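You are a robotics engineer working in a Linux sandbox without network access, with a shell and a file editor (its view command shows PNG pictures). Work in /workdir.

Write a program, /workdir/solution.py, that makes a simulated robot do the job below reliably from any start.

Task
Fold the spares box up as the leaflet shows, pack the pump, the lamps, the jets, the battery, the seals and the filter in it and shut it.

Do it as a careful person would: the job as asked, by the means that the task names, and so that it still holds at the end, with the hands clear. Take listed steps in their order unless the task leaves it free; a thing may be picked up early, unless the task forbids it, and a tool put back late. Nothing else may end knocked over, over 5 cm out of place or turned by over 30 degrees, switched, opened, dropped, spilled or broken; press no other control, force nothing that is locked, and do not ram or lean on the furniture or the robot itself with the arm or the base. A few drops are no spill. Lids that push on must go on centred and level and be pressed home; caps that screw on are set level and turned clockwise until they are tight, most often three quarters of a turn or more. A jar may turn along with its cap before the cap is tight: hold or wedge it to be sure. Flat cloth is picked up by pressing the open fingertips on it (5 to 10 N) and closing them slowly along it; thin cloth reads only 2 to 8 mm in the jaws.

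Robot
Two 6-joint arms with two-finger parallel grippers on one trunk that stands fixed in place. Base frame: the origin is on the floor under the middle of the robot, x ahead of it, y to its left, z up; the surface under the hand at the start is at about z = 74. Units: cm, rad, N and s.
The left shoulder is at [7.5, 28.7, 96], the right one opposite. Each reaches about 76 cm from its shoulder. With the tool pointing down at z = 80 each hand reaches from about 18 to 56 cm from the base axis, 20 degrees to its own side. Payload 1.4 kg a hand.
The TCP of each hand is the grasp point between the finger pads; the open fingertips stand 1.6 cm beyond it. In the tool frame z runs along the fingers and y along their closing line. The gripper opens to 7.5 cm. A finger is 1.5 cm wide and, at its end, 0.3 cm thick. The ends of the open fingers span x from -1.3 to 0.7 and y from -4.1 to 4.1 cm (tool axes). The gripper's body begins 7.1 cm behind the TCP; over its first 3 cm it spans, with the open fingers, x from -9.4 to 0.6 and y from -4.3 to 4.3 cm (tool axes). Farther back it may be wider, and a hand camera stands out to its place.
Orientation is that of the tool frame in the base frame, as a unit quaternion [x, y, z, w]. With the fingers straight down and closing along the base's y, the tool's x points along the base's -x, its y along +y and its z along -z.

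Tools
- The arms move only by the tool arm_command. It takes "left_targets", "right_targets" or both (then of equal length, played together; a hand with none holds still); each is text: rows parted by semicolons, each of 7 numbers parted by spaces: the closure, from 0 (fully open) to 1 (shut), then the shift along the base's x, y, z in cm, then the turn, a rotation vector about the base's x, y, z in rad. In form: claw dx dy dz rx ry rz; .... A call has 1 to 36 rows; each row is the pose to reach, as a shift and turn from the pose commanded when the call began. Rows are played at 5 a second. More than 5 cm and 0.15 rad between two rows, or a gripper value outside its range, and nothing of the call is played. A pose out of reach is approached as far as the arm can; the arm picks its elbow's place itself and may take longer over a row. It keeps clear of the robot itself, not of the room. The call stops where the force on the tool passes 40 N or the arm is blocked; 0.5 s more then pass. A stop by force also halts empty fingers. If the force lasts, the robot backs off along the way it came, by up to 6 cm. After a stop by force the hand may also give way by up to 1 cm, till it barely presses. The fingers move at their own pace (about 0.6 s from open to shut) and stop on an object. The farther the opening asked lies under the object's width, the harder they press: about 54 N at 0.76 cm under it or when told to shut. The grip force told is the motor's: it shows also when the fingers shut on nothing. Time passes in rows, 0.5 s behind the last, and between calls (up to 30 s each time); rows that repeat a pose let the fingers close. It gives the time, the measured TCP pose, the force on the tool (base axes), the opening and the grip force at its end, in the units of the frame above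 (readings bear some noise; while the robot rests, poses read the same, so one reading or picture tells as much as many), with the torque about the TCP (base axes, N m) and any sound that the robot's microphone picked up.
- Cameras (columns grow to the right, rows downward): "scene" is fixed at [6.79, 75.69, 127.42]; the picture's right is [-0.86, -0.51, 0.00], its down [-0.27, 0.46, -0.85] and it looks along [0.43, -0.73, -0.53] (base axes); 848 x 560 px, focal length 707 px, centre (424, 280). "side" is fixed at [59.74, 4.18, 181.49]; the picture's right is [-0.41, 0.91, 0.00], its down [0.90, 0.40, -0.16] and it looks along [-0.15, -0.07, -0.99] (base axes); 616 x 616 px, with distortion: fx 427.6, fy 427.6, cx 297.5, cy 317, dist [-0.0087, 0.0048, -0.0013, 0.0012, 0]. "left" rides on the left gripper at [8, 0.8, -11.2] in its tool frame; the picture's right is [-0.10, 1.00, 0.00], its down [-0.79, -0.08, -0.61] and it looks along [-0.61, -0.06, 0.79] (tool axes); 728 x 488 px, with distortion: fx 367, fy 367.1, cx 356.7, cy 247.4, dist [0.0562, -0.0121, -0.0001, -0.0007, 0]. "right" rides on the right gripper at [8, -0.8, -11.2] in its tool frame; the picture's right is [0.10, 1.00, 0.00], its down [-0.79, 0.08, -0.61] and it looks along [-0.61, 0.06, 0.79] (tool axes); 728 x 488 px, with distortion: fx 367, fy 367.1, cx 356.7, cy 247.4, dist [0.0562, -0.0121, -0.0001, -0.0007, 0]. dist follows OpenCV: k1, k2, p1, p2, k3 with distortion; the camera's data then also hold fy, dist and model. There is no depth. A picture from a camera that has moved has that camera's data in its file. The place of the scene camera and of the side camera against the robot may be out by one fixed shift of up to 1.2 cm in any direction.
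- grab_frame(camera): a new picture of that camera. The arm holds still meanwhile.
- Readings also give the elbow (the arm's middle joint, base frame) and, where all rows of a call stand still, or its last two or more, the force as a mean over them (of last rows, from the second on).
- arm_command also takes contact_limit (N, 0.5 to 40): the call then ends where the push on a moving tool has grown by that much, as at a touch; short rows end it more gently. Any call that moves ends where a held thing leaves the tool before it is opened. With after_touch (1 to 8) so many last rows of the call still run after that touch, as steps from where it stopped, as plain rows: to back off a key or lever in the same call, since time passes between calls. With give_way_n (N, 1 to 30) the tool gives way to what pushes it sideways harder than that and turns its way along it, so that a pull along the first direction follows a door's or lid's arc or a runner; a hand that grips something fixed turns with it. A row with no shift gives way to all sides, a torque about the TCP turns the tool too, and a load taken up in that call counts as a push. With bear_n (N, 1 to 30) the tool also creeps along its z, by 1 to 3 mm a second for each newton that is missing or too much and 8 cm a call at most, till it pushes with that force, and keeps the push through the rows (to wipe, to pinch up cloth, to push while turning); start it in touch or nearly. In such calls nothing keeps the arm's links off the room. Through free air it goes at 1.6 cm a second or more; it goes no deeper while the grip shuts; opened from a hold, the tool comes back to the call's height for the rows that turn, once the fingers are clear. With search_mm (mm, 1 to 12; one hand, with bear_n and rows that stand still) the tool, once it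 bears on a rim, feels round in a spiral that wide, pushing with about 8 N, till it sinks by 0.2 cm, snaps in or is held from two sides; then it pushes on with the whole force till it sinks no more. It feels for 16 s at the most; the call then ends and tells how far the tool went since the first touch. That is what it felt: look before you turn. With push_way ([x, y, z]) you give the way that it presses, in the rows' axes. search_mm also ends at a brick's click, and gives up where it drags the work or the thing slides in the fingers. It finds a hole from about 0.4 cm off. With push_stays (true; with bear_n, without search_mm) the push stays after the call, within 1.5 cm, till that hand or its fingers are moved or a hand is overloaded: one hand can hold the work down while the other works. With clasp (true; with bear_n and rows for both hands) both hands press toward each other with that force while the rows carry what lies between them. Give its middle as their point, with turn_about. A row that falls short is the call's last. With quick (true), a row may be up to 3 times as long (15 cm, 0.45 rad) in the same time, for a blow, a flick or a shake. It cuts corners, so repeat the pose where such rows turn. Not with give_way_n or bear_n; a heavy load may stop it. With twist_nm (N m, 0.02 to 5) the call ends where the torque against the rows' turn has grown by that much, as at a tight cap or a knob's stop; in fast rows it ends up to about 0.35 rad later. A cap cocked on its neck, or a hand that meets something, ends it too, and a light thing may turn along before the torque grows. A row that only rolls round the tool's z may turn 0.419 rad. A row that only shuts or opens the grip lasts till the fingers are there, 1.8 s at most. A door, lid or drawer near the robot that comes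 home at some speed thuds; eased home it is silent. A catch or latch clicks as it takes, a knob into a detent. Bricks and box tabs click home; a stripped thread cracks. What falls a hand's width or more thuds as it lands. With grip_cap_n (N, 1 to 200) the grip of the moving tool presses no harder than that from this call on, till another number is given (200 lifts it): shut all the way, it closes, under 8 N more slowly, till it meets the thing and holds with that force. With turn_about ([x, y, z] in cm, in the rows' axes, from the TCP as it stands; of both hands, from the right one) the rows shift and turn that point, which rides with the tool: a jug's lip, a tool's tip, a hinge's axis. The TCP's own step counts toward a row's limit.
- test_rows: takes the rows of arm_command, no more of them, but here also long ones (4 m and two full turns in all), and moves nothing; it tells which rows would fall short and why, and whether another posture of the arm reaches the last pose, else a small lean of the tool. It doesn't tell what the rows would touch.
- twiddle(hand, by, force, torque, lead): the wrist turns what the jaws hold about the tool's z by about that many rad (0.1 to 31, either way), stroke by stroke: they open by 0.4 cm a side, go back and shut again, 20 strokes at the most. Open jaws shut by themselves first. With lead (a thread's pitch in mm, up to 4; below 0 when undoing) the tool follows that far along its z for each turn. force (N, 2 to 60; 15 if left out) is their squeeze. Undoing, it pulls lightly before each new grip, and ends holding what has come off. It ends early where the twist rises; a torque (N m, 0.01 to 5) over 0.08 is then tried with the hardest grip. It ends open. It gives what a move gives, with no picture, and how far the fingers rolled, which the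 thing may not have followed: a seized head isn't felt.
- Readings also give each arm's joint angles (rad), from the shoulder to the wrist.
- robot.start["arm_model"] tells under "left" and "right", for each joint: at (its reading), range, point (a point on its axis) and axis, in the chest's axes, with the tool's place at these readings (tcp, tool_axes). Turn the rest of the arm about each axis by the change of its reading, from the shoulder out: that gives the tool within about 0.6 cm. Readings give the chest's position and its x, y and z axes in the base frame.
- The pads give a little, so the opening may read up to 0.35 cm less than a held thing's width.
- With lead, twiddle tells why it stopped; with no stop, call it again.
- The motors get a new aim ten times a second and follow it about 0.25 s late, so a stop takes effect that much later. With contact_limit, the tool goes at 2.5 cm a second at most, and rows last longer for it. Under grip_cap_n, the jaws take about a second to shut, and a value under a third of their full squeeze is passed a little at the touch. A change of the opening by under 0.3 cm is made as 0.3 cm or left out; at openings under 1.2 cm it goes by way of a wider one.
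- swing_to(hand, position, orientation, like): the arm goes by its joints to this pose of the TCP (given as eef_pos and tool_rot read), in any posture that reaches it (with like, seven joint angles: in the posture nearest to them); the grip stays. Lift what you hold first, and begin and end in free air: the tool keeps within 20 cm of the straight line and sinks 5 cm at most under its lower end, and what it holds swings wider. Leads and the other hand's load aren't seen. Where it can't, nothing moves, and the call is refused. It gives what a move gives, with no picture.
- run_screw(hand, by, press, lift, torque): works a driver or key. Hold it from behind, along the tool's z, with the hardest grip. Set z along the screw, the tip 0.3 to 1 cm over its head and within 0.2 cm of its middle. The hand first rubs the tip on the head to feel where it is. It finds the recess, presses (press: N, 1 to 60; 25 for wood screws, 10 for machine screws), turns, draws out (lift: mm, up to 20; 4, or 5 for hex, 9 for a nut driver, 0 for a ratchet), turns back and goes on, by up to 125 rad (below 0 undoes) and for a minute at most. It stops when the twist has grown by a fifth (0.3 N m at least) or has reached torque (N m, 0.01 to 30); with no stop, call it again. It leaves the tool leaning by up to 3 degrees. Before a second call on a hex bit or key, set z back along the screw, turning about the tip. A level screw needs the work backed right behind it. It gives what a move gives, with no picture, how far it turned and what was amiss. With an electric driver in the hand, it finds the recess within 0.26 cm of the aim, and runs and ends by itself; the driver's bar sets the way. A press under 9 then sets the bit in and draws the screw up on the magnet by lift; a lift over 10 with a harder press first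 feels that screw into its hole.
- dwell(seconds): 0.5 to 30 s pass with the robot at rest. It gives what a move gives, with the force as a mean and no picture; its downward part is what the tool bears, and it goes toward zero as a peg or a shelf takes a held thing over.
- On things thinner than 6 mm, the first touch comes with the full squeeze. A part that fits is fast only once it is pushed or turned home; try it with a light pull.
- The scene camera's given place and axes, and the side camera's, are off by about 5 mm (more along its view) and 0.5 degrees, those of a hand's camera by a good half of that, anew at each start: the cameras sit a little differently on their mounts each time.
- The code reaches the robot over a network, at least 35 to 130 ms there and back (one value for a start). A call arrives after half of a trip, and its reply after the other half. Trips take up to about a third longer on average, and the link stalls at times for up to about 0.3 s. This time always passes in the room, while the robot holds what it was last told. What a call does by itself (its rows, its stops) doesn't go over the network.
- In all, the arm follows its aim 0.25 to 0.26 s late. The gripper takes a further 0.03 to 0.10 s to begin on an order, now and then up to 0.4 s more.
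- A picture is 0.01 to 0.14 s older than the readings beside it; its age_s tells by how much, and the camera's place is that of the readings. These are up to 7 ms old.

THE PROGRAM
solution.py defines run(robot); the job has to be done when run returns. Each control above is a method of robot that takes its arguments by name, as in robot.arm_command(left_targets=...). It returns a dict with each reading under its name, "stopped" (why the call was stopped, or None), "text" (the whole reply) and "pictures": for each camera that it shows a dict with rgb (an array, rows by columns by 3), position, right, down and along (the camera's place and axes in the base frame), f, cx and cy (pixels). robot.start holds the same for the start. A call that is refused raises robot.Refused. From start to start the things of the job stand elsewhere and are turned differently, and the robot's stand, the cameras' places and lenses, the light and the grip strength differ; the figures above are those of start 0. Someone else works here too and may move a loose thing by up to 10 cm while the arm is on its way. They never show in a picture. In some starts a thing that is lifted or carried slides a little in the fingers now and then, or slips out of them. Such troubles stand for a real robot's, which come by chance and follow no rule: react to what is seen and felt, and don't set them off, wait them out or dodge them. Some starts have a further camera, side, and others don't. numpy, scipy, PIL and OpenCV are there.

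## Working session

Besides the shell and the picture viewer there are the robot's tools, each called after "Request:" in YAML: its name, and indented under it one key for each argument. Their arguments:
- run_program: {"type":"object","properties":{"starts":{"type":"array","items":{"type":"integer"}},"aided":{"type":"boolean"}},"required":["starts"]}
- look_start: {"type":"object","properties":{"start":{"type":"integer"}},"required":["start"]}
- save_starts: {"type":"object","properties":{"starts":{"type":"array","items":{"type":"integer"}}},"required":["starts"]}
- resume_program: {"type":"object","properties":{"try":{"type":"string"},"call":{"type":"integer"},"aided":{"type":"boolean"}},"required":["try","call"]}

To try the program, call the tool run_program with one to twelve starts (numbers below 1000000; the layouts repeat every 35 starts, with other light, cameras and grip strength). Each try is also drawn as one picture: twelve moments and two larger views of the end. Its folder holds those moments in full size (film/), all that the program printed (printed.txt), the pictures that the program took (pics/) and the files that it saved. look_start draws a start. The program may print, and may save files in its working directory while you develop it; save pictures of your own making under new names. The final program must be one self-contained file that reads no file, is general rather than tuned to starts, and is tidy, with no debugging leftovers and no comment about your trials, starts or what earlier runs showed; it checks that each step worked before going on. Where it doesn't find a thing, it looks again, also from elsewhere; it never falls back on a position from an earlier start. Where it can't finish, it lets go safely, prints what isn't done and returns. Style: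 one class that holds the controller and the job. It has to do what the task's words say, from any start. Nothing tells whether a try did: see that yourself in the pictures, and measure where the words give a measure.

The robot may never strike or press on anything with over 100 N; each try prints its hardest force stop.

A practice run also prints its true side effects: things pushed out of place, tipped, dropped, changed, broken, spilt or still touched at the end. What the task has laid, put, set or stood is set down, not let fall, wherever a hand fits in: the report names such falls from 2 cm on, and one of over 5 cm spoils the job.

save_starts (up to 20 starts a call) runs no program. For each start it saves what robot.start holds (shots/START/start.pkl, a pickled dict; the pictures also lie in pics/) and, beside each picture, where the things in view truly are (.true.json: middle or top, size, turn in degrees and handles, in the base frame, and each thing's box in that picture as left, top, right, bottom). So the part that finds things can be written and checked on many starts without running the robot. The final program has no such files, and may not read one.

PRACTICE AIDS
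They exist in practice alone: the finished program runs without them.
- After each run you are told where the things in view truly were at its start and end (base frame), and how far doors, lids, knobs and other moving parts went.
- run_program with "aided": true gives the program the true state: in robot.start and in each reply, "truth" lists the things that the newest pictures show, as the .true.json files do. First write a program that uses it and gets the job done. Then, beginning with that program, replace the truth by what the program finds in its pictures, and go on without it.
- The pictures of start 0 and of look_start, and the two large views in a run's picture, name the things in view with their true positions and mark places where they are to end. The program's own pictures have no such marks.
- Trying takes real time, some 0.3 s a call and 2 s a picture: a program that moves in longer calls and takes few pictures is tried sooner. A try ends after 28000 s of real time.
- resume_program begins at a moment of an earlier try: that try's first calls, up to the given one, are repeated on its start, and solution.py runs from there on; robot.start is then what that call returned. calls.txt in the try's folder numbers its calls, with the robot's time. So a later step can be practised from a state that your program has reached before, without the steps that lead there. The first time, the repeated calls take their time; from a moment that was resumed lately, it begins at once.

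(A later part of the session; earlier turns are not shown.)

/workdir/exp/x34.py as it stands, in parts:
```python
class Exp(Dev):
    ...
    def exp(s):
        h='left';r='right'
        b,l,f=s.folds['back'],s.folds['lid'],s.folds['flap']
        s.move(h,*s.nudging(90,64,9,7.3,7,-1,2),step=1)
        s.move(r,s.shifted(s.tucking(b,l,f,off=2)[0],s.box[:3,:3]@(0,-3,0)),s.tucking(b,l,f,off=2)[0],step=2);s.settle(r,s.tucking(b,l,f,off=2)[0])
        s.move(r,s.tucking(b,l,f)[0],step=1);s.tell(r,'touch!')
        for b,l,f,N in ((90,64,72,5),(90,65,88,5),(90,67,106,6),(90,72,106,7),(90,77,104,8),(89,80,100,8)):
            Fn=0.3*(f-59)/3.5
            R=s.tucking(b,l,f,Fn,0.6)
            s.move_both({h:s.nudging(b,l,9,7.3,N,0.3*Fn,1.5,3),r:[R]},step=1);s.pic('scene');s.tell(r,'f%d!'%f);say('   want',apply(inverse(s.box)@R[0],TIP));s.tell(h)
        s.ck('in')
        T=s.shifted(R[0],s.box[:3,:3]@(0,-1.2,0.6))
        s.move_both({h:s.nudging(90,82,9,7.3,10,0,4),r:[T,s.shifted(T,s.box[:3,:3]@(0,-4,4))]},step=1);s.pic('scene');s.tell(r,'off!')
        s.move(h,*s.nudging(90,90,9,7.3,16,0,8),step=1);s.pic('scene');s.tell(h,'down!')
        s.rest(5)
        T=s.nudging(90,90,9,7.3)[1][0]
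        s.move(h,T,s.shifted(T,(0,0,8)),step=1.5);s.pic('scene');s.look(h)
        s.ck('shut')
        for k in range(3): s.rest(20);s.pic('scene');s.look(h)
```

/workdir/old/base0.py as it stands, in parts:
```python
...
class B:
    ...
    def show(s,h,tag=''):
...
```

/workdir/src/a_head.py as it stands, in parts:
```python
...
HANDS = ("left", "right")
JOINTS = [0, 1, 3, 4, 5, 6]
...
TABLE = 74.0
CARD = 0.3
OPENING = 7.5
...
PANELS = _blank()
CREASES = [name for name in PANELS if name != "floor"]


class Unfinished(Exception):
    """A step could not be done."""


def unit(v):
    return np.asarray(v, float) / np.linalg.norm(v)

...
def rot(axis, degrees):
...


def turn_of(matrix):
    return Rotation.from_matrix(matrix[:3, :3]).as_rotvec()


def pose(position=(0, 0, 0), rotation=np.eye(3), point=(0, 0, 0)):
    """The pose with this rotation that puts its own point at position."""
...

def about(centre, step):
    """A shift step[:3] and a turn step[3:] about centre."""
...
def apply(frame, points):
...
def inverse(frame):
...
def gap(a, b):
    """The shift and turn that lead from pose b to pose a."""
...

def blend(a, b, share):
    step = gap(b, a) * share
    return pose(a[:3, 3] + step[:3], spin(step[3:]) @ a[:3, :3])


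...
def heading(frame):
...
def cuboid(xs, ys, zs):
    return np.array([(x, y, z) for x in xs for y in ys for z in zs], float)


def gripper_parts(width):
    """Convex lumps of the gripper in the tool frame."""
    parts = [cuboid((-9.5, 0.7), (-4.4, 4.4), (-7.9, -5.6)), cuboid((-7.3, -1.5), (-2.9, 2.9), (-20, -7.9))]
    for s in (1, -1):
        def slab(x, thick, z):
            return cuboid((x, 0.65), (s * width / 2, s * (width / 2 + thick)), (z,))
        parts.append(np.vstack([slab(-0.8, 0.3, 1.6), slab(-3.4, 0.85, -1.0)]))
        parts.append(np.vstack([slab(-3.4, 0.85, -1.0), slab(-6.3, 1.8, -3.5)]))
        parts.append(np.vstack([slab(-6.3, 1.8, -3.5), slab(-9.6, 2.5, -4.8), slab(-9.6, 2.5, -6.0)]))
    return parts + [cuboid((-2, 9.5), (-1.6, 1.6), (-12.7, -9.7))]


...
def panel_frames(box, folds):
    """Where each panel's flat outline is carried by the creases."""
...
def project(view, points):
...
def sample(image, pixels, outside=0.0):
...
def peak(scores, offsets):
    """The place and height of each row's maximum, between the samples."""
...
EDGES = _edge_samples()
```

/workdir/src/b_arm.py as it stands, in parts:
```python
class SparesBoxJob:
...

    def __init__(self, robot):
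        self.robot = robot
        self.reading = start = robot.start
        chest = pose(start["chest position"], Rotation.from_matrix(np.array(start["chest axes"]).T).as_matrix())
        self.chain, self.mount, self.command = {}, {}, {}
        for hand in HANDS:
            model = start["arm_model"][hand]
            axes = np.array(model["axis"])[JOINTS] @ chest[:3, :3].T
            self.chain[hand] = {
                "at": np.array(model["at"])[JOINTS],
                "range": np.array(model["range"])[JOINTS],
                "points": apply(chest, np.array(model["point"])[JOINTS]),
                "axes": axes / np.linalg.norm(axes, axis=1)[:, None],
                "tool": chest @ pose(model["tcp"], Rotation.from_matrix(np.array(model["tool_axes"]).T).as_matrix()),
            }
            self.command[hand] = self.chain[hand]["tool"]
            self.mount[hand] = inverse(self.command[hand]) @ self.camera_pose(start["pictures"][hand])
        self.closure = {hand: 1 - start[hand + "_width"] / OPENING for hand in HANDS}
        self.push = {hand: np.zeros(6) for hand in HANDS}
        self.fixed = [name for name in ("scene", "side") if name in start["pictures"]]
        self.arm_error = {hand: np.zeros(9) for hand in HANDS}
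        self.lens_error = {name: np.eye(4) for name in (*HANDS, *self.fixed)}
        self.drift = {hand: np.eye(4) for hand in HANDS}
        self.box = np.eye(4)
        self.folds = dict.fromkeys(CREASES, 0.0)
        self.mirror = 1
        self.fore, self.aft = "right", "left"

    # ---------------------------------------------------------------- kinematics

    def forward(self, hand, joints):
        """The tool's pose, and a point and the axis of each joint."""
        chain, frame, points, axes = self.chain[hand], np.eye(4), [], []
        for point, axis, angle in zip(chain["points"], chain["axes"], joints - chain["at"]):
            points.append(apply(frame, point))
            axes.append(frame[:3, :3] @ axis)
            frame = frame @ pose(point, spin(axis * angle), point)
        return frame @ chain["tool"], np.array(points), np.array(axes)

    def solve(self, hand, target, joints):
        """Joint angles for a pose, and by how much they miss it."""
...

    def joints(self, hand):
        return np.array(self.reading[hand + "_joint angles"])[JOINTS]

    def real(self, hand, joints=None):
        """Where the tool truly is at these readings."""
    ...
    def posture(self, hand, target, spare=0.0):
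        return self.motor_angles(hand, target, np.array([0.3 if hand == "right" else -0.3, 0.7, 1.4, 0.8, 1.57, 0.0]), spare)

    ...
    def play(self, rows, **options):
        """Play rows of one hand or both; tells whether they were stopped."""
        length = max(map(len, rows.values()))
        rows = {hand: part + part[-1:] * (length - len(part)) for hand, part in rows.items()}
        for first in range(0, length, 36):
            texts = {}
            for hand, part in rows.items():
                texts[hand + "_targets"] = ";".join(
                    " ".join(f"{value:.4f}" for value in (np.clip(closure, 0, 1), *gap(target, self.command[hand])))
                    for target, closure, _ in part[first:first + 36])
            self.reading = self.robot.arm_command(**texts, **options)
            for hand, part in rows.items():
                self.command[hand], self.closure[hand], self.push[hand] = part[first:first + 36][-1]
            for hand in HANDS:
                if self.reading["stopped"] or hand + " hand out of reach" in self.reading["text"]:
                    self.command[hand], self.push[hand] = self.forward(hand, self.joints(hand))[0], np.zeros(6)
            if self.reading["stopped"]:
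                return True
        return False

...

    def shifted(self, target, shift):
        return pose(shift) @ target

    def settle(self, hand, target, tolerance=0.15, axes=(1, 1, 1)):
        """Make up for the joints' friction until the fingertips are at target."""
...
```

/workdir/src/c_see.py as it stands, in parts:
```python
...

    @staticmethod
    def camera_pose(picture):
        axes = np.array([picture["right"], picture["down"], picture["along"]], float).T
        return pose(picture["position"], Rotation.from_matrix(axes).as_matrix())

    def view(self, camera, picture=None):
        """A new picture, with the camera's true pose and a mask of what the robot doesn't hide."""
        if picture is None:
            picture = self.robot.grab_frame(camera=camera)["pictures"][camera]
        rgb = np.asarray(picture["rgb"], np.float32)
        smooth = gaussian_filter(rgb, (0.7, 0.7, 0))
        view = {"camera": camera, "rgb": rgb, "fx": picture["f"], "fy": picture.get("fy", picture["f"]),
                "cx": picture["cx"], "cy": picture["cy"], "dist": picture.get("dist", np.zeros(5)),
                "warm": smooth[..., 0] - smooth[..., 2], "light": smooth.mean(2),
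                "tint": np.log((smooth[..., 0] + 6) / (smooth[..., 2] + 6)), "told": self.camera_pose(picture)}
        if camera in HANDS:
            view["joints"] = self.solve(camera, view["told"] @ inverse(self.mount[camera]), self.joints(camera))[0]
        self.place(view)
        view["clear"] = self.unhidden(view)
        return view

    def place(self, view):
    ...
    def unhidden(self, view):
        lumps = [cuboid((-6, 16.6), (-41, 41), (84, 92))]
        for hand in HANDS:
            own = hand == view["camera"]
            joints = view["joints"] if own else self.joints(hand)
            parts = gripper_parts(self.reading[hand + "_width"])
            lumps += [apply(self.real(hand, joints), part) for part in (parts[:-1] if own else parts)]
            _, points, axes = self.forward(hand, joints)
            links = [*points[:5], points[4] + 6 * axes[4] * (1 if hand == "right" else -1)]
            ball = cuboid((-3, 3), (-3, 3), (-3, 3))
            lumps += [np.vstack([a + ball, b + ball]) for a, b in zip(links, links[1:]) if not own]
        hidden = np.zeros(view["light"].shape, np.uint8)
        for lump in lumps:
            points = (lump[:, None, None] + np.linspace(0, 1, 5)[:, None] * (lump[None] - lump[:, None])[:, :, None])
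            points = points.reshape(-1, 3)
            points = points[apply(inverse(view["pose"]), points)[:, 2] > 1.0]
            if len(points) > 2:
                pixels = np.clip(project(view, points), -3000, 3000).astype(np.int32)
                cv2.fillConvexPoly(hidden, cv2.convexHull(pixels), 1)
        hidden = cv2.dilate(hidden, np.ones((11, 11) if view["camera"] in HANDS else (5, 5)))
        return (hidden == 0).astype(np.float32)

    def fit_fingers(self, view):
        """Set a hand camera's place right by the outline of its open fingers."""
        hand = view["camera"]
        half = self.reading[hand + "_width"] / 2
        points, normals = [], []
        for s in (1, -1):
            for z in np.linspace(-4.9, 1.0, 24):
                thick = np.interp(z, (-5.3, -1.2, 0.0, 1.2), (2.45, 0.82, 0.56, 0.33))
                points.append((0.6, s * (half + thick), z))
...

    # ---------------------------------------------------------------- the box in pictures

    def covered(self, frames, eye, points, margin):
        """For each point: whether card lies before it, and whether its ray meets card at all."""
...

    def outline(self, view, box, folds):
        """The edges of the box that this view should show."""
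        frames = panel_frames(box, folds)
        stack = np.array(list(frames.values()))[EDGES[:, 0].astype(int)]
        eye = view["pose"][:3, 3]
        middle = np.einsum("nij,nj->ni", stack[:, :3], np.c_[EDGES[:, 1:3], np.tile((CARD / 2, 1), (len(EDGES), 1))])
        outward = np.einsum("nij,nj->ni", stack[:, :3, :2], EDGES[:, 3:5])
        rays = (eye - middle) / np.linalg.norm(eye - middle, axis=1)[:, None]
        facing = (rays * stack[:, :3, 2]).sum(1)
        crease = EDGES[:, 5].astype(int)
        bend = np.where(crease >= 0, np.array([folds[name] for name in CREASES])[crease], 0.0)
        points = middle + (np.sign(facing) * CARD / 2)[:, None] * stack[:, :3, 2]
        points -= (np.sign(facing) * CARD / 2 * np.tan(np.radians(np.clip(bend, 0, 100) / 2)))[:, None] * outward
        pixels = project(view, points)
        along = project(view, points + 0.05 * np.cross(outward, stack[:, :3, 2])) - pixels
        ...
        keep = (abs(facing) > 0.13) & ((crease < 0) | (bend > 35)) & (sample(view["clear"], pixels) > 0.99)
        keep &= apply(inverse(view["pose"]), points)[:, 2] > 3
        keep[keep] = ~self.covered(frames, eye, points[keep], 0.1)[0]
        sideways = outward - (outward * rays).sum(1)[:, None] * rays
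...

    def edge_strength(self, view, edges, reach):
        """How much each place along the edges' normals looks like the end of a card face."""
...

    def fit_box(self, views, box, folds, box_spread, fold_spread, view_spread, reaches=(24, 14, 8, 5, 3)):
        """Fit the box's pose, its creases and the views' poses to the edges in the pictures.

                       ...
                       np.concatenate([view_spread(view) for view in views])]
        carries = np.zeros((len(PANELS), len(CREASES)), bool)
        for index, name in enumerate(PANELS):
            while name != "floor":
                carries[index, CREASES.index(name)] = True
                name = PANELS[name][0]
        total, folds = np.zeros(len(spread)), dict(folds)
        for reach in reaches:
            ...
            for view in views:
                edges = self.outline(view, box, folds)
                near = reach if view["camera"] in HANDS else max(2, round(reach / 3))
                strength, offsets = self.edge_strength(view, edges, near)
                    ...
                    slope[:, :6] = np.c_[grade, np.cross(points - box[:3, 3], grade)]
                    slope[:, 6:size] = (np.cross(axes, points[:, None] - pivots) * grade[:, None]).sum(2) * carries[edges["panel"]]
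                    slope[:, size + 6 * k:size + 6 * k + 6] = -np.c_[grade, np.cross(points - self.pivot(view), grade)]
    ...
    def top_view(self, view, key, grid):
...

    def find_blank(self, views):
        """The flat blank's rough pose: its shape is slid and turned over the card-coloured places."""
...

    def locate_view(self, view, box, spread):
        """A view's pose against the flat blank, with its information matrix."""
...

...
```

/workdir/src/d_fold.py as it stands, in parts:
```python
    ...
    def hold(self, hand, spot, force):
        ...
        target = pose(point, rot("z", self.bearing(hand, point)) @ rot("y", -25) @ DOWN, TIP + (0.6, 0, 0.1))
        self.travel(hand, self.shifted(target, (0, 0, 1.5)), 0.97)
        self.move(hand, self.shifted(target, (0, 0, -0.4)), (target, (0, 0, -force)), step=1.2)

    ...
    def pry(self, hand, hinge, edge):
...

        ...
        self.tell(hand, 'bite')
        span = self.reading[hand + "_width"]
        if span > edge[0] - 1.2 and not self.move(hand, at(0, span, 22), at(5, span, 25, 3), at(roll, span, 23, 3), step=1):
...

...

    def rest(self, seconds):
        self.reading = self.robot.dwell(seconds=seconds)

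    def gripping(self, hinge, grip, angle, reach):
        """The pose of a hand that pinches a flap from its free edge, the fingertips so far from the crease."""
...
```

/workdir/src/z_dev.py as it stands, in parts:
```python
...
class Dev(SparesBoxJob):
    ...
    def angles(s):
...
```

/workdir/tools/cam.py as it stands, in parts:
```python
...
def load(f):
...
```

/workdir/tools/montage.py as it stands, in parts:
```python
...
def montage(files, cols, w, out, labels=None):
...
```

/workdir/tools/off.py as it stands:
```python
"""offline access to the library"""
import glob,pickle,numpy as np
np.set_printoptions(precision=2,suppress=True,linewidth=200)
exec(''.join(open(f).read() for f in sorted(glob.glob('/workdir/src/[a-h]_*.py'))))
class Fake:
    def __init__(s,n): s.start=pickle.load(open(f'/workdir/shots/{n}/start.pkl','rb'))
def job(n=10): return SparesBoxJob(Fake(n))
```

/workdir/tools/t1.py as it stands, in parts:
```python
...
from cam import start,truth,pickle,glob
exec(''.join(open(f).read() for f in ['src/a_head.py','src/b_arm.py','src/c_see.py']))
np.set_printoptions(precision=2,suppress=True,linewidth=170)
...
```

```bash
cd /workdir; python3 - <<'E'
import re
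p='src/a_head.py';t=open(p).read()
a=t.index('    def __init__(self, robot):');b=t.index('    # ---------------------------------------------------------------- kinematics') if '# ---------------------------------------------------------------- kinematics' in t else len(t)
new='''    def __init__(self, robot):
        self.robot = robot
        self.reading = robot.start
        self.fixed = [name for name in ("scene", "side") if name in robot.start["pictures"]]
        self.mirror = 1
        self.model_arms()
        self.command = {hand: self.chain[hand]["tool"] for hand in HANDS}
        self.closure = {hand: 1 - self.width(hand) / OPENING for hand in HANDS}
        self.push = {hand: np.zeros(6) for hand in HANDS}
        self.arm_error = {hand: np.zeros(9) for hand in HANDS}
        self.lens_error = {name: np.eye(4) for name in (*HANDS, *self.fixed)}
        self.drift = {hand: np.eye(4) for hand in HANDS}
        self.box = np.eye(4)
        self.folds = dict.fromkeys(CREASES, 0.0)
        self.table = None
        self.cartons = {}
        self.packed = set()

    # ---------------------------------------------------------------- the robot, and its mirror image

    def mirrored(self, frame):
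        flip = np.diag([1, self.mirror, 1, 1.0])
        return flip @ frame @ flip

    def limb(self, name):
        """The robot's own name for a hand or a camera."""
        return name if self.mirror > 0 else {"left": "right", "right": "left"}.get(name, name)

    def swap_sides(self):
        """Go on in the mirror image of the room, in which the lid lies to the left."""
        self.mirror = -1
        self.model_arms()
        self.command = {hand: self.mirrored(self.command[self.limb(hand)]) for hand in HANDS}
        self.closure = {hand: self.closure[self.limb(hand)] for hand in HANDS}
        self.box = self.mirrored(self.box) @ pose(rotation=rot("z", 180))

    def model_arms(self):
        start, flip = self.robot.start, np.array([1, self.mirror, 1])
        chest = pose(start["chest position"], upright_axes(start["chest axes"]))
        self.chain, self.mount = {}, {}
        for hand in HANDS:
            model = start["arm_model"][self.limb(hand)]
            axes = np.array(model["axis"])[JOINTS] @ chest[:3, :3].T * flip * self.mirror
            self.chain[hand] = {
                "at": np.array(model["at"])[JOINTS],
                "range": np.array(model["range"])[JOINTS],
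                "points": apply(chest, np.array(model["point"])[JOINTS]) * flip,
                "axes": axes / np.linalg.norm(axes, axis=1)[:, None],
                "tool": self.mirrored(chest @ pose(model["tcp"], upright_axes(model["tool_axes"]))),
                "sense": 1 if self.limb(hand) == "right" else -1,
            }
            self.mount[hand] = inverse(self.chain[hand]["tool"]) @ self.camera_pose(start["pictures"][self.limb(hand)])

    def joints(self, hand):
        return np.array(self.reading[self.limb(hand) + "_joint angles"])[JOINTS]

    def width(self, hand):
        return self.reading[self.limb(hand) + "_width"]

    def rest(self, seconds):
        self.reading = self.robot.dwell(seconds=seconds)
'''
t=t[:a]+new
t=t.replace('''def turn_of(matrix):''','''def upright_axes(axes):
    """The nearest rotation to three given axes."""
    return Rotation.from_matrix(np.array(axes, float).T).as_matrix()


def turn_of(matrix):''').replace('upright_axes','rotation_of')
t=t.replace('''def blend(a, b, share):''','''def shifted(frame, shift):
    return pose(shift) @ frame


def blend(a, b, share):''')
open(p,'w').write(t)

p='src/b_arm.py';t=open(p).read()
t=t.replace('''    def joints(self, hand):
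        return np.array(self.reading[hand + "_joint angles"])[JOINTS]

''','')
t=t.replace('''np.array([0.3 if hand == "right" else -0.3, 0.7, 1.4, 0.8, 1.57, 0.0])''','''np.array([0.3 * self.chain[hand]["sense"], 0.7, 1.4, 0.8, 1.57, 0.0])''')
t=t.replace('''                texts[hand + "_targets"] = ";".join(
                    " ".join(f"{value:.4f}" for value in (np.clip(closure, 0, 1), *gap(target, self.command[hand])))
                    for target, closure, _ in part[first:first + 36])''','''                start = self.mirrored(self.command[hand])
                texts[self.limb(hand) + "_targets"] = ";".join(
                    " ".join(f"{value:.4f}" for value in (np.clip(closure, 0, 1), *gap(self.mirrored(target), start)))
                    for target, closure, _ in part[first:first + 36])''')
t=t.replace('''or hand + " hand out of reach" in''','''or self.limb(hand) + " hand out of reach" in''')
t=t.replace('''    def shifted(self, target, shift):
        return pose(shift) @ target

''','').replace('self.shifted(','shifted(')
open(p,'w').write(t)
p='src/d_fold.py';t=open(p).read()
t=t.replace('self.shifted(','shifted(').replace('self.reading[hand + "_width"]','self.width(hand)').replace('''    def rest(self, seconds):
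        self.reading = self.robot.dwell(seconds=seconds)

''','')
open(p,'w').write(t)

p='src/c_see.py';t=open(p).read()
t=t.replace('''    @staticmethod
    def camera_pose(picture):
        axes = np.array([picture["right"], picture["down"], picture["along"]], float).T
        return pose(picture["position"], Rotation.from_matrix(axes).as_matrix())
''','''    def camera_pose(self, picture):
        return self.mirrored(pose(picture["position"], rotation_of([picture["right"], picture["down"], picture["along"]])))
''')
t=t.replace('''picture = self.robot.grab_frame(camera=camera)["pictures"][camera]''','''picture = self.robot.grab_frame(camera=self.limb(camera))["pictures"][self.limb(camera)]''')
t=t.replace('''"fy": picture.get("fy", picture["f"]),
                "cx": picture["cx"], "cy": picture["cy"], "dist": picture.get("dist", np.zeros(5)),''','''"fy": self.mirror * picture.get("fy", picture["f"]),
                "cx": picture["cx"], "cy": picture["cy"], "dist": picture.get("dist", np.zeros(5)) * np.array([1, 1, self.mirror, 1, 1]),''')
t=t.replace('self.reading[hand + "_width"]','self.width(hand)').replace('''axes[4] * (1 if hand == "right" else -1)]''','''axes[4] * self.chain[hand]["sense"] * self.mirror]''')
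a=t.index('    def fit_fingers');b=t.index('    # ---------------------------------------------------------------- the box in pictures')
t=t[:a]+'''    def lens_shift(self, view):
        """How far a hand camera sits from its given place, by the outline of the open fingers."""
        hand, half = view["camera"], self.width(view["camera"]) / 2
        z = np.linspace(-3.5, 1.0, 10)
        thick = np.array([1.77, 1.57, 1.35, 1.15, 0.94, 0.76, 0.67, 0.58, 0.47, 0.39])
        deep = np.array([4.08, 3.68, 3.35, 3.03, 2.71, 2.44, 2.16, 1.76, 1.41, 0.9])
        lines = np.array([np.stack(np.broadcast_arrays(x, s * (half + y), z), 1)
                          for s in (1, -1) for x, y in ((0.6, thick), (-deep, 0))])
        level = np.log(view["light"] + 10)

        def seen(shift):
            return project({**view, "pose": self.mount[hand] @ pose(shift)}, lines)

        shift = np.zeros(3)
        for reach in (20, 10, 4):
            pixels = seen(shift)
            normals = np.gradient(pixels, axis=1)[..., ::-1] * (1, -1)
            normals *= np.sign(normals * (pixels - pixels[[1, 0, 3, 2]]))[..., :1] / np.linalg.norm(normals, axis=2)[..., None]
            offsets = np.arange(-reach - 2, reach + 2.1, 0.5)
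            values = sample(level, (pixels[:, :, None] + offsets[:, None] * normals[:, :, None]).reshape(40, -1, 2))
            found, height = peak(values[:, 4:] - values[:, :-4], offsets[2:-2])
            shift = least_squares(
                lambda x: np.r_[(((seen(x) - pixels) * normals).sum(2).ravel() - found)[height > 0.1] * 4 / reach, x / 0.4],
                shift, loss="soft_l1").x
        return shift

'''+t[b:]
open(p,'w').write(t)
E
sed -i 's/s\.shifted(/shifted(/g' exp/*.py
cat > tmp/t.py <<'E'
import sys;sys.path.insert(0,'tools')
from off import *
for n in (10,12):
    s=job(n)
    for m in (1,-1):
        if m<0: s.swap_sides()
        V=[s.view(c,s.reading['pictures'][s.limb(c)]) for c in s.reading['pictures']]
        b=s.find_blank(V);print(n,m,b[:3,3],heading(b),[(v['camera'],s.lens_shift(v)) for v in V if v['camera'] in HANDS],[s.real(h)[:3,3] for h in HANDS],[v['clear'].mean().round(3) for v in V])
        print([ (a['in box'][:3,3] if a else None) for a in (s.locate_view(v,b,np.array([1.5,1.5,1.5,.06,.06,.06])) for v in V)])
E
python3 tmp/t.py
```

```text
Traceback (most recent call last):
  File "<stdin>", line 3, in <module>
ValueError: substring not found
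Traceback (most recent call last):
  File "/workdir/tmp/t.py", line 7, in <module>
    V=[s.view(c,s.reading['pictures'][s.limb(c)]) for c in s.reading['pictures']]
                                      ^^^^^^
AttributeError: 'SparesBoxJob' object has no attribute 'limb'
```

```bash
cd /workdir; grep -n "def __init__\|^class \|# -----" src/*.py
```

```text
src/a_head.py:56:class Unfinished(Exception):
src/b_arm.py:3:class SparesBoxJob:
src/b_arm.py:6:    def __init__(self, robot):
src/b_arm.py:34:    # ---------------------------------------------------------------- kinematics
src/b_arm.py:130:    # ---------------------------------------------------------------- motion
src/c_see.py:2:    # ---------------------------------------------------------------- pictures
src/c_see.py:88:    # ---------------------------------------------------------------- the box in pictures
src/c_see.py:205:    # ---------------------------------------------------------------- finding the blank, calibration
src/d_fold.py:2:    # ---------------------------------------------------------------- folding
src/z_dev.py:17:class Spy:
src/z_dev.py:18:    def __init__(s, robot, n=0):
src/z_dev.py:38:class Dev(SparesBoxJob):
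src/z_dev.py:39:    def __init__(s, robot, state=None):
```

```bash
cd /workdir; python3 - <<'E'
p='src/a_head.py';t=open(p).read()
t=t.replace('''def turn_of(matrix):''','''def rotation_of(axes):
    """The nearest rotation to three given axes."""
    return Rotation.from_matrix(np.array(axes, float).T).as_matrix()


def turn_of(matrix):''')
t=t.replace('''def blend(a, b, share):''','''def shifted(frame, shift):
    return pose(shift) @ frame


def blend(a, b, share):''')
open(p,'w').write(t)

p='src/b_arm.py';t=open(p).read()
a=t.index('    def __init__(self, robot):');b=t.index('    # ---------------------------------------------------------------- kinematics')
new='''    def __init__(self, robot):
        self.robot = robot
        self.reading = robot.start
        self.fixed = [name for name in ("scene", "side") if name in robot.start["pictures"]]
        self.mirror = 1
        self.model_arms()
        self.command = {hand: self.chain[hand]["tool"] for hand in HANDS}
        self.closure = {hand: 1 - self.width(hand) / OPENING for hand in HANDS}
        self.push = {hand: np.zeros(6) for hand in HANDS}
        self.arm_error = {hand: np.zeros(9) for hand in HANDS}
        self.lens_error = {name: np.eye(4) for name in (*HANDS, *self.fixed)}
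        self.drift = {hand: np.eye(4) for hand in HANDS}
        self.box = np.eye(4)
        self.folds = dict.fromkeys(CREASES, 0.0)
        self.table = None
        self.cartons = {}
        self.packed = set()

    # ---------------------------------------------------------------- the robot, and its mirror image

    def mirrored(self, frame):
        flip = np.diag([1, self.mirror, 1, 1.0])
        return flip @ frame @ flip

    def limb(self, name):
        """The robot's own name for a hand or a camera."""
        return name if self.mirror > 0 else {"left": "right", "right": "left"}.get(name, name)

    def swap_sides(self):
        """Go on in the mirror image of the room, in which the lid lies to the left."""
        self.mirror = -1
        self.model_arms()
        self.command = {hand: self.mirrored(self.command[self.limb(hand)]) for hand in HANDS}
        self.closure = {hand: self.closure[self.limb(hand)] for hand in HANDS}
        self.box = self.mirrored(self.box) @ pose(rotation=rot("z", 180))

    def model_arms(self):
        start, flip = self.robot.start, np.array([1, self.mirror, 1])
        chest = pose(start["chest position"], rotation_of(start["chest axes"]))
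        self.chain, self.mount = {}, {}
        for hand in HANDS:
            model = start["arm_model"][self.limb(hand)]
            axes = np.array(model["axis"])[JOINTS] @ chest[:3, :3].T * flip * self.mirror
            self.chain[hand] = {
                "at": np.array(model["at"])[JOINTS],
                "range": np.array(model["range"])[JOINTS],
                "points": apply(chest, np.array(model["point"])[JOINTS]) * flip,
                "axes": axes / np.linalg.norm(axes, axis=1)[:, None],
                "tool": self.mirrored(chest @ pose(model["tcp"], rotation_of(model["tool_axes"]))),
                "sense": 1 if self.limb(hand) == "right" else -1,
            }
            self.mount[hand] = inverse(self.chain[hand]["tool"]) @ self.camera_pose(start["pictures"][self.limb(hand)])

    def joints(self, hand):
        return np.array(self.reading[self.limb(hand) + "_joint angles"])[JOINTS]

    def width(self, hand):
        return self.reading[self.limb(hand) + "_width"]

    def rest(self, seconds):
        self.reading = self.robot.dwell(seconds=seconds)

'''
t=t[:a]+new+t[b:]
t=t.replace('''    def joints(self, hand):
        return np.array(self.reading[hand + "_joint angles"])[JOINTS]

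''','')
t=t.replace('''np.array([0.3 if hand == "right" else -0.3, 0.7, 1.4, 0.8, 1.57, 0.0])''','''np.array([0.3 * self.chain[hand]["sense"], 0.7, 1.4, 0.8, 1.57, 0.0])''')
t=t.replace('''                texts[hand + "_targets"] = ";".join(
                    " ".join(f"{value:.4f}" for value in (np.clip(closure, 0, 1), *gap(target, self.command[hand])))
                    for target, closure, _ in part[first:first + 36])''','''                start = self.mirrored(self.command[hand])
                texts[self.limb(hand) + "_targets"] = ";".join(
                    " ".join(f"{value:.4f}" for value in (np.clip(closure, 0, 1), *gap(self.mirrored(target), start)))
                    for target, closure, _ in part[first:first + 36])''')
t=t.replace('''or hand + " hand out of reach" in''','''or self.limb(hand) + " hand out of reach" in''')
t=t.replace('''    def shifted(self, target, shift):
        return pose(shift) @ target

''','').replace('self.shifted(','shifted(')
open(p,'w').write(t)
p='src/d_fold.py';t=open(p).read()
t=t.replace('self.shifted(','shifted(').replace('self.reading[hand + "_width"]','self.width(hand)').replace('''    def rest(self, seconds):
        self.reading = self.robot.dwell(seconds=seconds)

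''','')
open(p,'w').write(t)

p='src/c_see.py';t=open(p).read()
t=t.replace('''    @staticmethod
    def camera_pose(picture):
        axes = np.array([picture["right"], picture["down"], picture["along"]], float).T
        return pose(picture["position"], Rotation.from_matrix(axes).as_matrix())
''','''    def camera_pose(self, picture):
        return self.mirrored(pose(picture["position"], rotation_of([picture["right"], picture["down"], picture["along"]])))
''')
t=t.replace('''picture = self.robot.grab_frame(camera=camera)["pictures"][camera]''','''picture = self.robot.grab_frame(camera=self.limb(camera))["pictures"][self.limb(camera)]''')
t=t.replace('''"fy": picture.get("fy", picture["f"]),
                "cx": picture["cx"], "cy": picture["cy"], "dist": picture.get("dist", np.zeros(5)),''','''"fy": self.mirror * picture.get("fy", picture["f"]),
                "cx": picture["cx"], "cy": picture["cy"], "dist": picture.get("dist", np.zeros(5)) * np.array([1, 1, self.mirror, 1, 1]),''')
t=t.replace('self.reading[hand + "_width"]','self.width(hand)').replace('''axes[4] * (1 if hand == "right" else -1)]''','''axes[4] * self.chain[hand]["sense"] * self.mirror]''')
a=t.index('    def fit_fingers');b=t.index('    # ---------------------------------------------------------------- the box in pictures')
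t=t[:a]+'''    def lens_shift(self, view):
        """How far a hand camera sits from its given place, by the outline of the open fingers."""
        hand, half = view["camera"], self.width(view["camera"]) / 2
        z = np.linspace(-3.5, 1.0, 10)
        thick = np.array([1.77, 1.57, 1.35, 1.15, 0.94, 0.76, 0.67, 0.58, 0.47, 0.39])
        deep = np.array([4.08, 3.68, 3.35, 3.03, 2.71, 2.44, 2.16, 1.76, 1.41, 0.9])
        lines = np.array([np.stack(np.broadcast_arrays(x, s * (half + y), z), 1)
                          for s in (1, -1) for x, y in ((0.6, thick), (-deep, 0))])
        level = np.log(view["light"] + 10)

        def seen(shift):
            return project({**view, "pose": self.mount[hand] @ pose(shift)}, lines)

        shift = np.zeros(3)
        for reach in (20, 10, 4):
            pixels = seen(shift)
            normals = np.gradient(pixels, axis=1)[..., ::-1] * (1, -1)
            normals *= np.sign(normals * (pixels - pixels[[1, 0, 3, 2]]))[..., :1] / np.linalg.norm(normals, axis=2)[..., None]
            offsets = np.arange(-reach - 2, reach + 2.1, 0.5)
            values = sample(level, (pixels[:, :, None] + offsets[:, None] * normals[:, :, None]).reshape(40, -1, 2))
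            found, height = peak(values[:, 4:] - values[:, :-4], offsets[2:-2])
            shift = least_squares(
                lambda x: np.r_[(((seen(x) - pixels) * normals).sum(2).ravel() - found)[height > 0.1] * 4 / reach, x / 0.4],
                shift, loss="soft_l1").x
        return shift

'''+t[b:]
open(p,'w').write(t)
E
python3 tmp/t.py
```

```text
10 1 [35.25  1.5  74.  ] -9.000000000000014 [('right', array([0.17, 0.05, 0.14])), ('left', array([ 0.02,  0.16, -0.31]))] [array([ 29.36,  15.78, 100.95]), array([ 34.9 , -49.88,  95.14])] [np.float32(0.816), np.float32(0.707), np.float32(0.706), np.float32(0.731)]
[array([-36.74,  89.61,  34.23]), None, array([-15.8 ,  13.13,  38.51]), array([-25.05, -23.09, 112.98])]
10 -1 [35.25 -1.5  74.  ] -171.00000000000003 [('right', array([ 0.02, -0.16, -0.31])), ('left', array([ 0.17, -0.05,  0.14]))] [array([34.9 , 49.88, 95.14]), array([ 29.36, -15.78, 100.95])] [np.float32(0.816), np.float32(0.706), np.float32(0.707), np.float32(0.731)]
[array([36.74, 89.61, 34.23]), array([15.8 , 13.13, 38.51]), None, array([ 25.05, -23.09, 112.98])]
12 1 [48.75 12.   74.  ] 150.0 [('right', array([0.48, 0.53, 0.01])), ('left', array([-0.09,  0.07,  0.28]))] [array([32.61, 22.35, 98.44]), array([32.64, -7.45, 95.32])] [np.float32(0.833), np.float32(0.711), np.float32(0.707), np.float32(0.829)]
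[array([ 99.84, -70.48,  44.81]), array([10.87, 29.39, 32.09]), array([28.02,  3.56, 34.91]), array([ -6.55, -22.56, 101.95])]
12 -1 [ 48.75 -12.    74.  ] 29.999999999999996 [('right', array([-0.09, -0.07,  0.28])), ('left', array([ 0.48, -0.53,  0.01]))] [array([32.64,  7.45, 95.32]), array([ 32.61, -22.35,  98.44])] [np.float32(0.833), np.float32(0.707), np.float32(0.711), np.float32(0.829)]
[array([-99.84, -70.48,  44.81]), array([-28.02,   3.56,  34.91]), array([-10.87,  29.39,  32.09]), array([  6.55, -22.56, 101.95])]
```

```bash
cd /workdir; python3 - <<'E'
p='src/c_see.py';t=open(p).read()
a=t.index('    def find_blank(self, views):');b=t.index('    def locate_view')
t=t[:a]+'''    def find_box(self, views, yaws):
        """The box's rough pose: its shape, as each camera would see it, is slid and turned over the card-coloured places."""
        cell = 0.75
        grid = table_grid(np.arange(-15, 105, cell), np.arange(-75, 75, cell), TABLE + CARD)
        span = np.arange(-49, 50) * cell
        votes = []
        for view in views:
            tint, seen = self.top_view(view, "tint", grid)
            votes.append((seen * np.clip((tint - 0.27) / 0.12, -1, 1) * (tint < 0.95)).astype(np.float32))
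        flat = max(map(abs, self.folds.values())) < 5
        best = (-np.inf, None)
        for yaw in yaws:
            frames = panel_frames(pose(self.box[:3, 3], rot("z", yaw)), self.folds)
            points = table_grid(span, span, CARD).reshape(-1, 3) + self.box[:3, 3]
            scores = 0
            for view, vote in [(views[0], sum(votes))] if flat else zip(views, votes):
                shape = self.covered(frames, view["pose"][:3, 3], points, 0.2)[1].reshape(99, 99).astype(np.float32)
                scores = scores + cv2.matchTemplate(vote, shape, cv2.TM_CCORR)
            i, j = np.unravel_index(scores.argmax(), scores.shape)
            if scores[i, j] > best[0]:
                best = (scores[i, j], pose(grid[i + 49, j + 49] - (0, 0, CARD), rot("z", yaw)))
        return best[1] if best[0] * cell ** 2 > 250 else None

    def scan_fold(self, views, box, folds, names, angles):
        """Of these angles, the one at which the panels beyond some creases agree best with the pictures."""
        moved = CARRIES[:, [CREASES.index(name) for name in names]].any(1)
        scores = []
        for angle in angles:
            scores.append(0.0)
            for view in views:
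                edges = self.outline(view, box, {**folds, **dict.fromkeys(names, angle)}, moved)
                strength, _ = self.edge_strength(view, edges, 4 if view["camera"] in HANDS else 1)
                scores[-1] += (np.clip(strength.max(1, initial=0), 0, 0.45) - 0.17).sum()
        return angles[np.argmax(scores)]

    def track(self, views, unsure):
        """Fit the box to new views. unsure gives the range of the creases that have just been worked."""
        def fit(box, folds, reaches, doubt, sure):
            spread = {name: doubt if name in unsure else 3.0 for name in CREASES}
            return self.fit_box(views, box, folds, (1.5, 1.5, 0.02, 0.001, 0.001, 0.08), spread, self.doubt, reaches, sure)

        sure = ~CARRIES[:, [CREASES.index(name) for name in unsure]].any(1)
        result = fit(self.box, self.folds, (45, 30, 18, 10, 5), 1.0, sure)
        if result["share"] < 0.6:
            for view in views:
                self.place(view)
            box = self.find_box(views, heading(self.box) + np.arange(-48, 49, 4))
            result = fit(self.box if box is None else box, self.folds, (30, 18, 10, 5), 1.0, sure)
        folds = result["folds"]
        for name, (low, high) in unsure.items():
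            folds[name] = self.scan_fold(views, result["box"], folds, [name], np.arange(low, high + 1, 3.0))
        return fit(result["box"], folds, (10, 5, 3), 6.0, None)

    def doubt(self, view):
        """How far a view's pose may be off."""
        return np.repeat((0.3, 0.01) if view["camera"] in HANDS else (0.03, 0.0004), 3)

'''+t[b:]
t=t.replace('''    def outline(self, view, box, folds):
        """The edges of the box that this view should show."""''','''    def outline(self, view, box, folds, panels=None):
        """The edges of the box, or of some of its panels, that this view should show."""''')
t=t.replace('''        keep &= apply(inverse(view["pose"]), points)[:, 2] > 3
''','''        keep &= (apply(inverse(view["pose"]), points)[:, 2] > 3) & (True if panels is None else panels[EDGES[:, 0].astype(int)])
''')
t=t.replace('''reaches=(24, 14, 8, 5, 3)):''','''reaches, panels=None):''')
t=t.replace('''        carries = np.zeros((len(PANELS), len(CREASES)), bool)
        for index, name in enumerate(PANELS):
            while name != "floor":
                carries[index, CREASES.index(name)] = True
                name = PANELS[name][0]
''','').replace('carries[edges','CARRIES[edges').replace('edges = self.outline(view, box, folds)\n','edges = self.outline(view, box, folds, panels)\n')
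open(p,'w').write(t)
p='src/a_head.py';t=open(p).read()
t=t.replace('''CREASES = [name for name in PANELS if name != "floor"]
''','''CREASES = [name for name in PANELS if name != "floor"]


def _lineage(name):
    return [] if name == "floor" else [name] + _lineage(PANELS[name][0])


CARRIES = np.array([[crease in _lineage(name) for crease in CREASES] for name in PANELS])
''')
t=t.replace('''def gripper_parts(width):''','''def table_grid(xs, ys, z):
    return cuboid(xs, ys, (z,)).reshape(len(xs), len(ys), 3)


def gripper_parts(width):''')
t=t.replace('''    return np.array([(x, y, z) for x in xs for y in ys for z in zs], float)''','''    return np.stack(np.meshgrid(xs, ys, zs, indexing="ij"), -1).reshape(-1, 3).astype(float)''')
open(p,'w').write(t)
E
cat > tmp/tr.py <<'E'
import sys,time;sys.path.insert(0,'tools')
from off import *
KEYS = {"right side": ("side", 1), "left side": ("side", -1), "right front ear": ("front ear", 1), "left front ear": ("front ear", -1),
        "right back ear": ("back ear", 1), "left back ear": ("back ear", -1), "front wall": "front", "wall top": "top", "inner wall": "inner",
        "back wall": "back", "lid": "lid", "lid flap": "flap", "right lid wing": ("wing", 1), "left lid wing": ("wing", -1)}
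def nm(k): return k if isinstance(k,str) else ''.join(w[0] for w in k[0].split()).upper()+'+-'[k[1]<0]
rng=np.random.default_rng(0)
for run in sys.argv[1:]:
    S=pickle.load(open(glob.glob(f'runs/{run}*/shots.pkl')[0],'rb'))
    for i,sh in enumerate(S):
        s=job(10);chain=s.chain;s.__dict__.update(sh['state']);s.chain=chain
        v=s.view(sh['camera'],sh['picture'])
        b=sh['truth']['spares box'];tb=s.bias@pose((*b['centre'][:2],TABLE),rot('z',b['yaw']))
        tf={**s.folds,**{KEYS[k[11:]]:t['now'] for k,t in sh['truth'].items() if 'now' in t}}
        unsure={k:(0,110) for k in CREASES if abs(tf[k]-s.folds[k])>6}
        s.folds={k:(tf[k]+rng.normal()*2 if k not in unsure else s.folds[k]) for k in CREASES}
        s.box=about(tb[:3,3],rng.normal(size=6)*(0.6,0.6,0,0,0,0.03))@tb
        t0=time.time();r=s.track([v],unsure)
        e=gap(r['box'],tb)
        print(run,i,sh['camera'][0],'sh %.2f n %d'%(r['share'],r['hits']),'err',e[:2],'%.1f'%np.degrees(e[5]),' '.join(f"{nm(k)}{'*' if k in unsure else ''}={r['folds'][k]:.0f}/{tf[k]:.0f}" for k in CREASES if k in unsure or abs(r['folds'][k]-tf[k])>4.5),'%.1fs'%(time.time()-t0))
E
python3 tmp/tr.py 041 052 059 066 074
```

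```text
041 0 r sh 0.68 n 50 err [0.44 0.05] 0.7 FE-=-5/0 0.1s
041 1 r sh 0.92 n 84 err [ 0.57 -0.11] -0.3  0.1s
041 2 r sh 0.95 n 75 err [-0.21 -0.13] -0.5 FE+*=99/87 0.1s
041 3 r sh 0.74 n 61 err [ 0.54 -0.02] -0.4 FE+=91/87 0.4s
041 4 r sh 0.87 n 82 err [-0.   -0.18] -0.0  0.1s
041 5 r sh 0.86 n 83 err [ 0.06 -0.06] 0.0  0.1s
041 6 r sh 0.86 n 79 err [ 0.09 -0.14] 0.1  0.1s
041 7 r sh 0.83 n 75 err [ 0.09 -0.04] 0.1  0.1s
041 8 r sh 0.85 n 77 err [ 0.11 -0.1 ] -0.2 front=-5/0 S-*=21/25 0.2s
041 9 r sh 0.86 n 78 err [ 0.11 -0.15] 0.1 S-*=35/37 0.5s
041 10 r sh 0.86 n 83 err [ 0.24 -0.23] -0.1  0.1s
041 11 r sh 0.83 n 78 err [ 0.02 -0.09] -0.1 inner=6/-0 0.1s
041 12 r sh 0.90 n 103 err [0.06 0.04] -0.6 top=-6/0 S-*=78/81 0.2s
041 13 r sh 0.94 n 96 err [ 0.11 -0.15] 0.1  0.1s
041 14 r sh 0.94 n 103 err [ 0.12 -0.27] -0.1 FE+=80/86 0.1s
041 15 r sh 0.88 n 138 err [-0.13 -0.06] -0.7 FE-*=-1/87 0.2s
041 16 r sh 0.82 n 64 err [ 0.08 -0.08] 0.2 front*=56/16 0.2s
052 0 r sh 0.99 n 67 err [-0.31 -0.01] -1.0  0.1s
052 1 r sh 0.99 n 72 err [-0.46  0.03] 0.3  0.1s
052 2 l sh 0.71 n 68 err [-0.19  0.07] -0.9 S+=84/89 BE+*=102/88 0.2s
052 3 l sh 0.58 n 87 err [ 0.09 -0.18] -0.2 BE-*=0/88 0.5s
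052 4 l sh 0.88 n 116 err [-0.06  0.03] -0.1 top=79/86 0.1s
052 5 l sh 0.98 n 55 err [-0.15  0.13] -0.6  0.0s
052 6 l sh 0.98 n 55 err [-0.14  0.14] -0.3 W+*=15/17 0.1s
052 7 l sh 0.95 n 52 err [-0.25  0.07] -0.3 W+*=32/34 FE+=82/90 0.1s
052 8 l sh 0.95 n 55 err [-0.18  0.17] -0.3 W+*=54/58 0.2s
052 9 l sh 0.59 n 47 err [-0.38 -0.08] -1.2 W+*=80/87 0.2s
052 10 l sh 0.67 n 55 err [-0.07  0.52] -1.2  0.3s
052 11 l sh 0.89 n 85 err [-0.02  0.1 ] -0.4  0.1s
052 12 l sh 0.86 n 89 err [-0.24 -0.02] -0.6 W-*=8/6 0.2s
052 13 l sh 0.83 n 85 err [-0.17 -0.08] -0.4 W-*=22/24 0.2s
052 14 l sh 0.79 n 81 err [-0.08  0.03] -0.3 W-*=34/36 0.2s
052 15 l sh 0.74 n 82 err [-0.09  0.05] -0.2 W-*=57/61 0.2s
052 16 l sh 0.74 n 81 err [-0.24  0.12] -0.5 top=81/86 W-*=75/78 0.2s
059 0 l sh 0.82 n 81 err [-0.15  0.09] 0.2  0.1s
059 1 l sh 0.66 n 53 err [-0.04  0.15] 1.3 W-=95/90 0.1s
059 2 l sh 0.76 n 74 err [0.06 0.07] 0.5  0.1s
059 3 l sh 0.67 n 65 err [-0.22 -0.01] 0.3  0.1s
059 4 l sh 0.54 n 46 err [-0.06  0.08] 1.4  0.4s
059 5 l sh 0.74 n 53 err [-0.1   0.24] 0.2 flap*=21/22 S-=84/89 0.5s
059 6 l sh 0.80 n 57 err [-0.31  0.25] -0.1 flap*=34/37 0.2s
059 7 l sh 0.79 n 62 err [-0.31  0.25] -0.2 flap*=68/72 0.2s
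059 8 l sh 0.41 n 29 err [-0.68  0.52] -0.5 flap*=84/85 0.2s
059 9 l sh 0.71 n 32 err [-0.29  0.36] -0.3  0.1s
059 10 l sh 0.87 n 40 err [-0.19  0.01] -0.1 flap*=99/96 0.2s
066 0 l sh 0.61 n 49 err [0.02 0.14] 1.3  0.4s
066 1 l sh 0.75 n 54 err [-0.14  0.2 ] 0.1 flap*=21/22 0.1s
066 2 l sh 0.81 n 58 err [-0.32  0.32] -0.1 flap*=36/38 0.4s
066 3 l sh 0.83 n 52 err [-0.31  0.16] 0.1 FE-=84/90 0.1s
066 4 r sh 0.72 n 51 err [-0.05  0.3 ] -0.0 W+=83/88 0.1s
066 5 s sh 0.17 n 22 err [ 10.06 -13.85] 30.4 back=5/0 0.4s
066 6 l sh 0.59 n 69 err [-0.35  0.48] -2.3 back*=24/26 0.5s
066 7 s sh 0.66 n 127 err [ 0.16 -0.28] -0.7  0.1s
066 8 s sh 0.73 n 171 err [ 0.16 -0.43] -0.5  0.1s
066 9 r sh 0.81 n 83 err [0.26 0.15] -0.7  0.1s
074 0 l sh 0.64 n 83 err [0.31 0.45] -0.3 lid*=90/94 flap*=43/86 0.3s
074 1 l sh 0.51 n 79 err [ 0.22 -0.24] -0.1  0.4s
074 2 l sh 0.69 n 101 err [0.32 0.17] -0.3  0.4s
074 3 l sh 0.56 n 84 err [ 0.17 -0.21] -0.3 top=80/85 0.4s
```

```bash
cd /workdir; cat > tools/draw.py <<'E'
from off import *
def overlay(s,v,box,folds):
    im=v['rgb'][...,::-1].astype(np.uint8).copy()
    im[v['clear']<0.5]=im[v['clear']<0.5]//2+np.array([60,0,0],np.uint8)
    e=s.outline(v,box,folds)
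    if len(e['pixels']):
        st,_=s.edge_strength(v,e,2);st=st.max(1)
        for p,f,k in zip(e['pixels'],e['free'],st):
            cv2.circle(im,(int(round(p[0])),int(round(p[1]))),2 if v['camera'] in HANDS else 1,((0,255,0) if k>0.2 else (0,0,255)) if f else ((255,255,0) if k>0.13 else (255,0,255)),-1)
    return im
E
cat > tmp/tr2.py <<'E'
import sys,time;sys.path.insert(0,'tools')
from draw import *
from montage import montage
exec(open('tmp/tr.py').read().split('rng=')[0].split('from off import *')[1])
ims=[]
for a in sys.argv[1:]:
    run,i=a.split(':');sh=pickle.load(open(glob.glob(f'runs/{run}*/shots.pkl')[0],'rb'))[int(i)]
    s=job(10);chain=s.chain;s.__dict__.update(sh['state']);s.chain=chain
    v=s.view(sh['camera'],sh['picture'])
    b=sh['truth']['spares box'];tb=s.bias@pose((*b['centre'][:2],TABLE),rot('z',b['yaw']))
    tf={**s.folds,**{KEYS[k[11:]]:t['now'] for k,t in sh['truth'].items() if 'now' in t}}
    s.box,s.folds=tb,tf;r=s.track([v],{})
    ims.append(overlay(s,v,r['box'],r['folds']))
montage(ims,3,660,'tmp/m.png',sys.argv[1:])
E
python3 tmp/tr2.py 041:2 041:15 041:16 052:2 052:3 059:8 066:5 066:6 074:1
```

```text
(no output)
```

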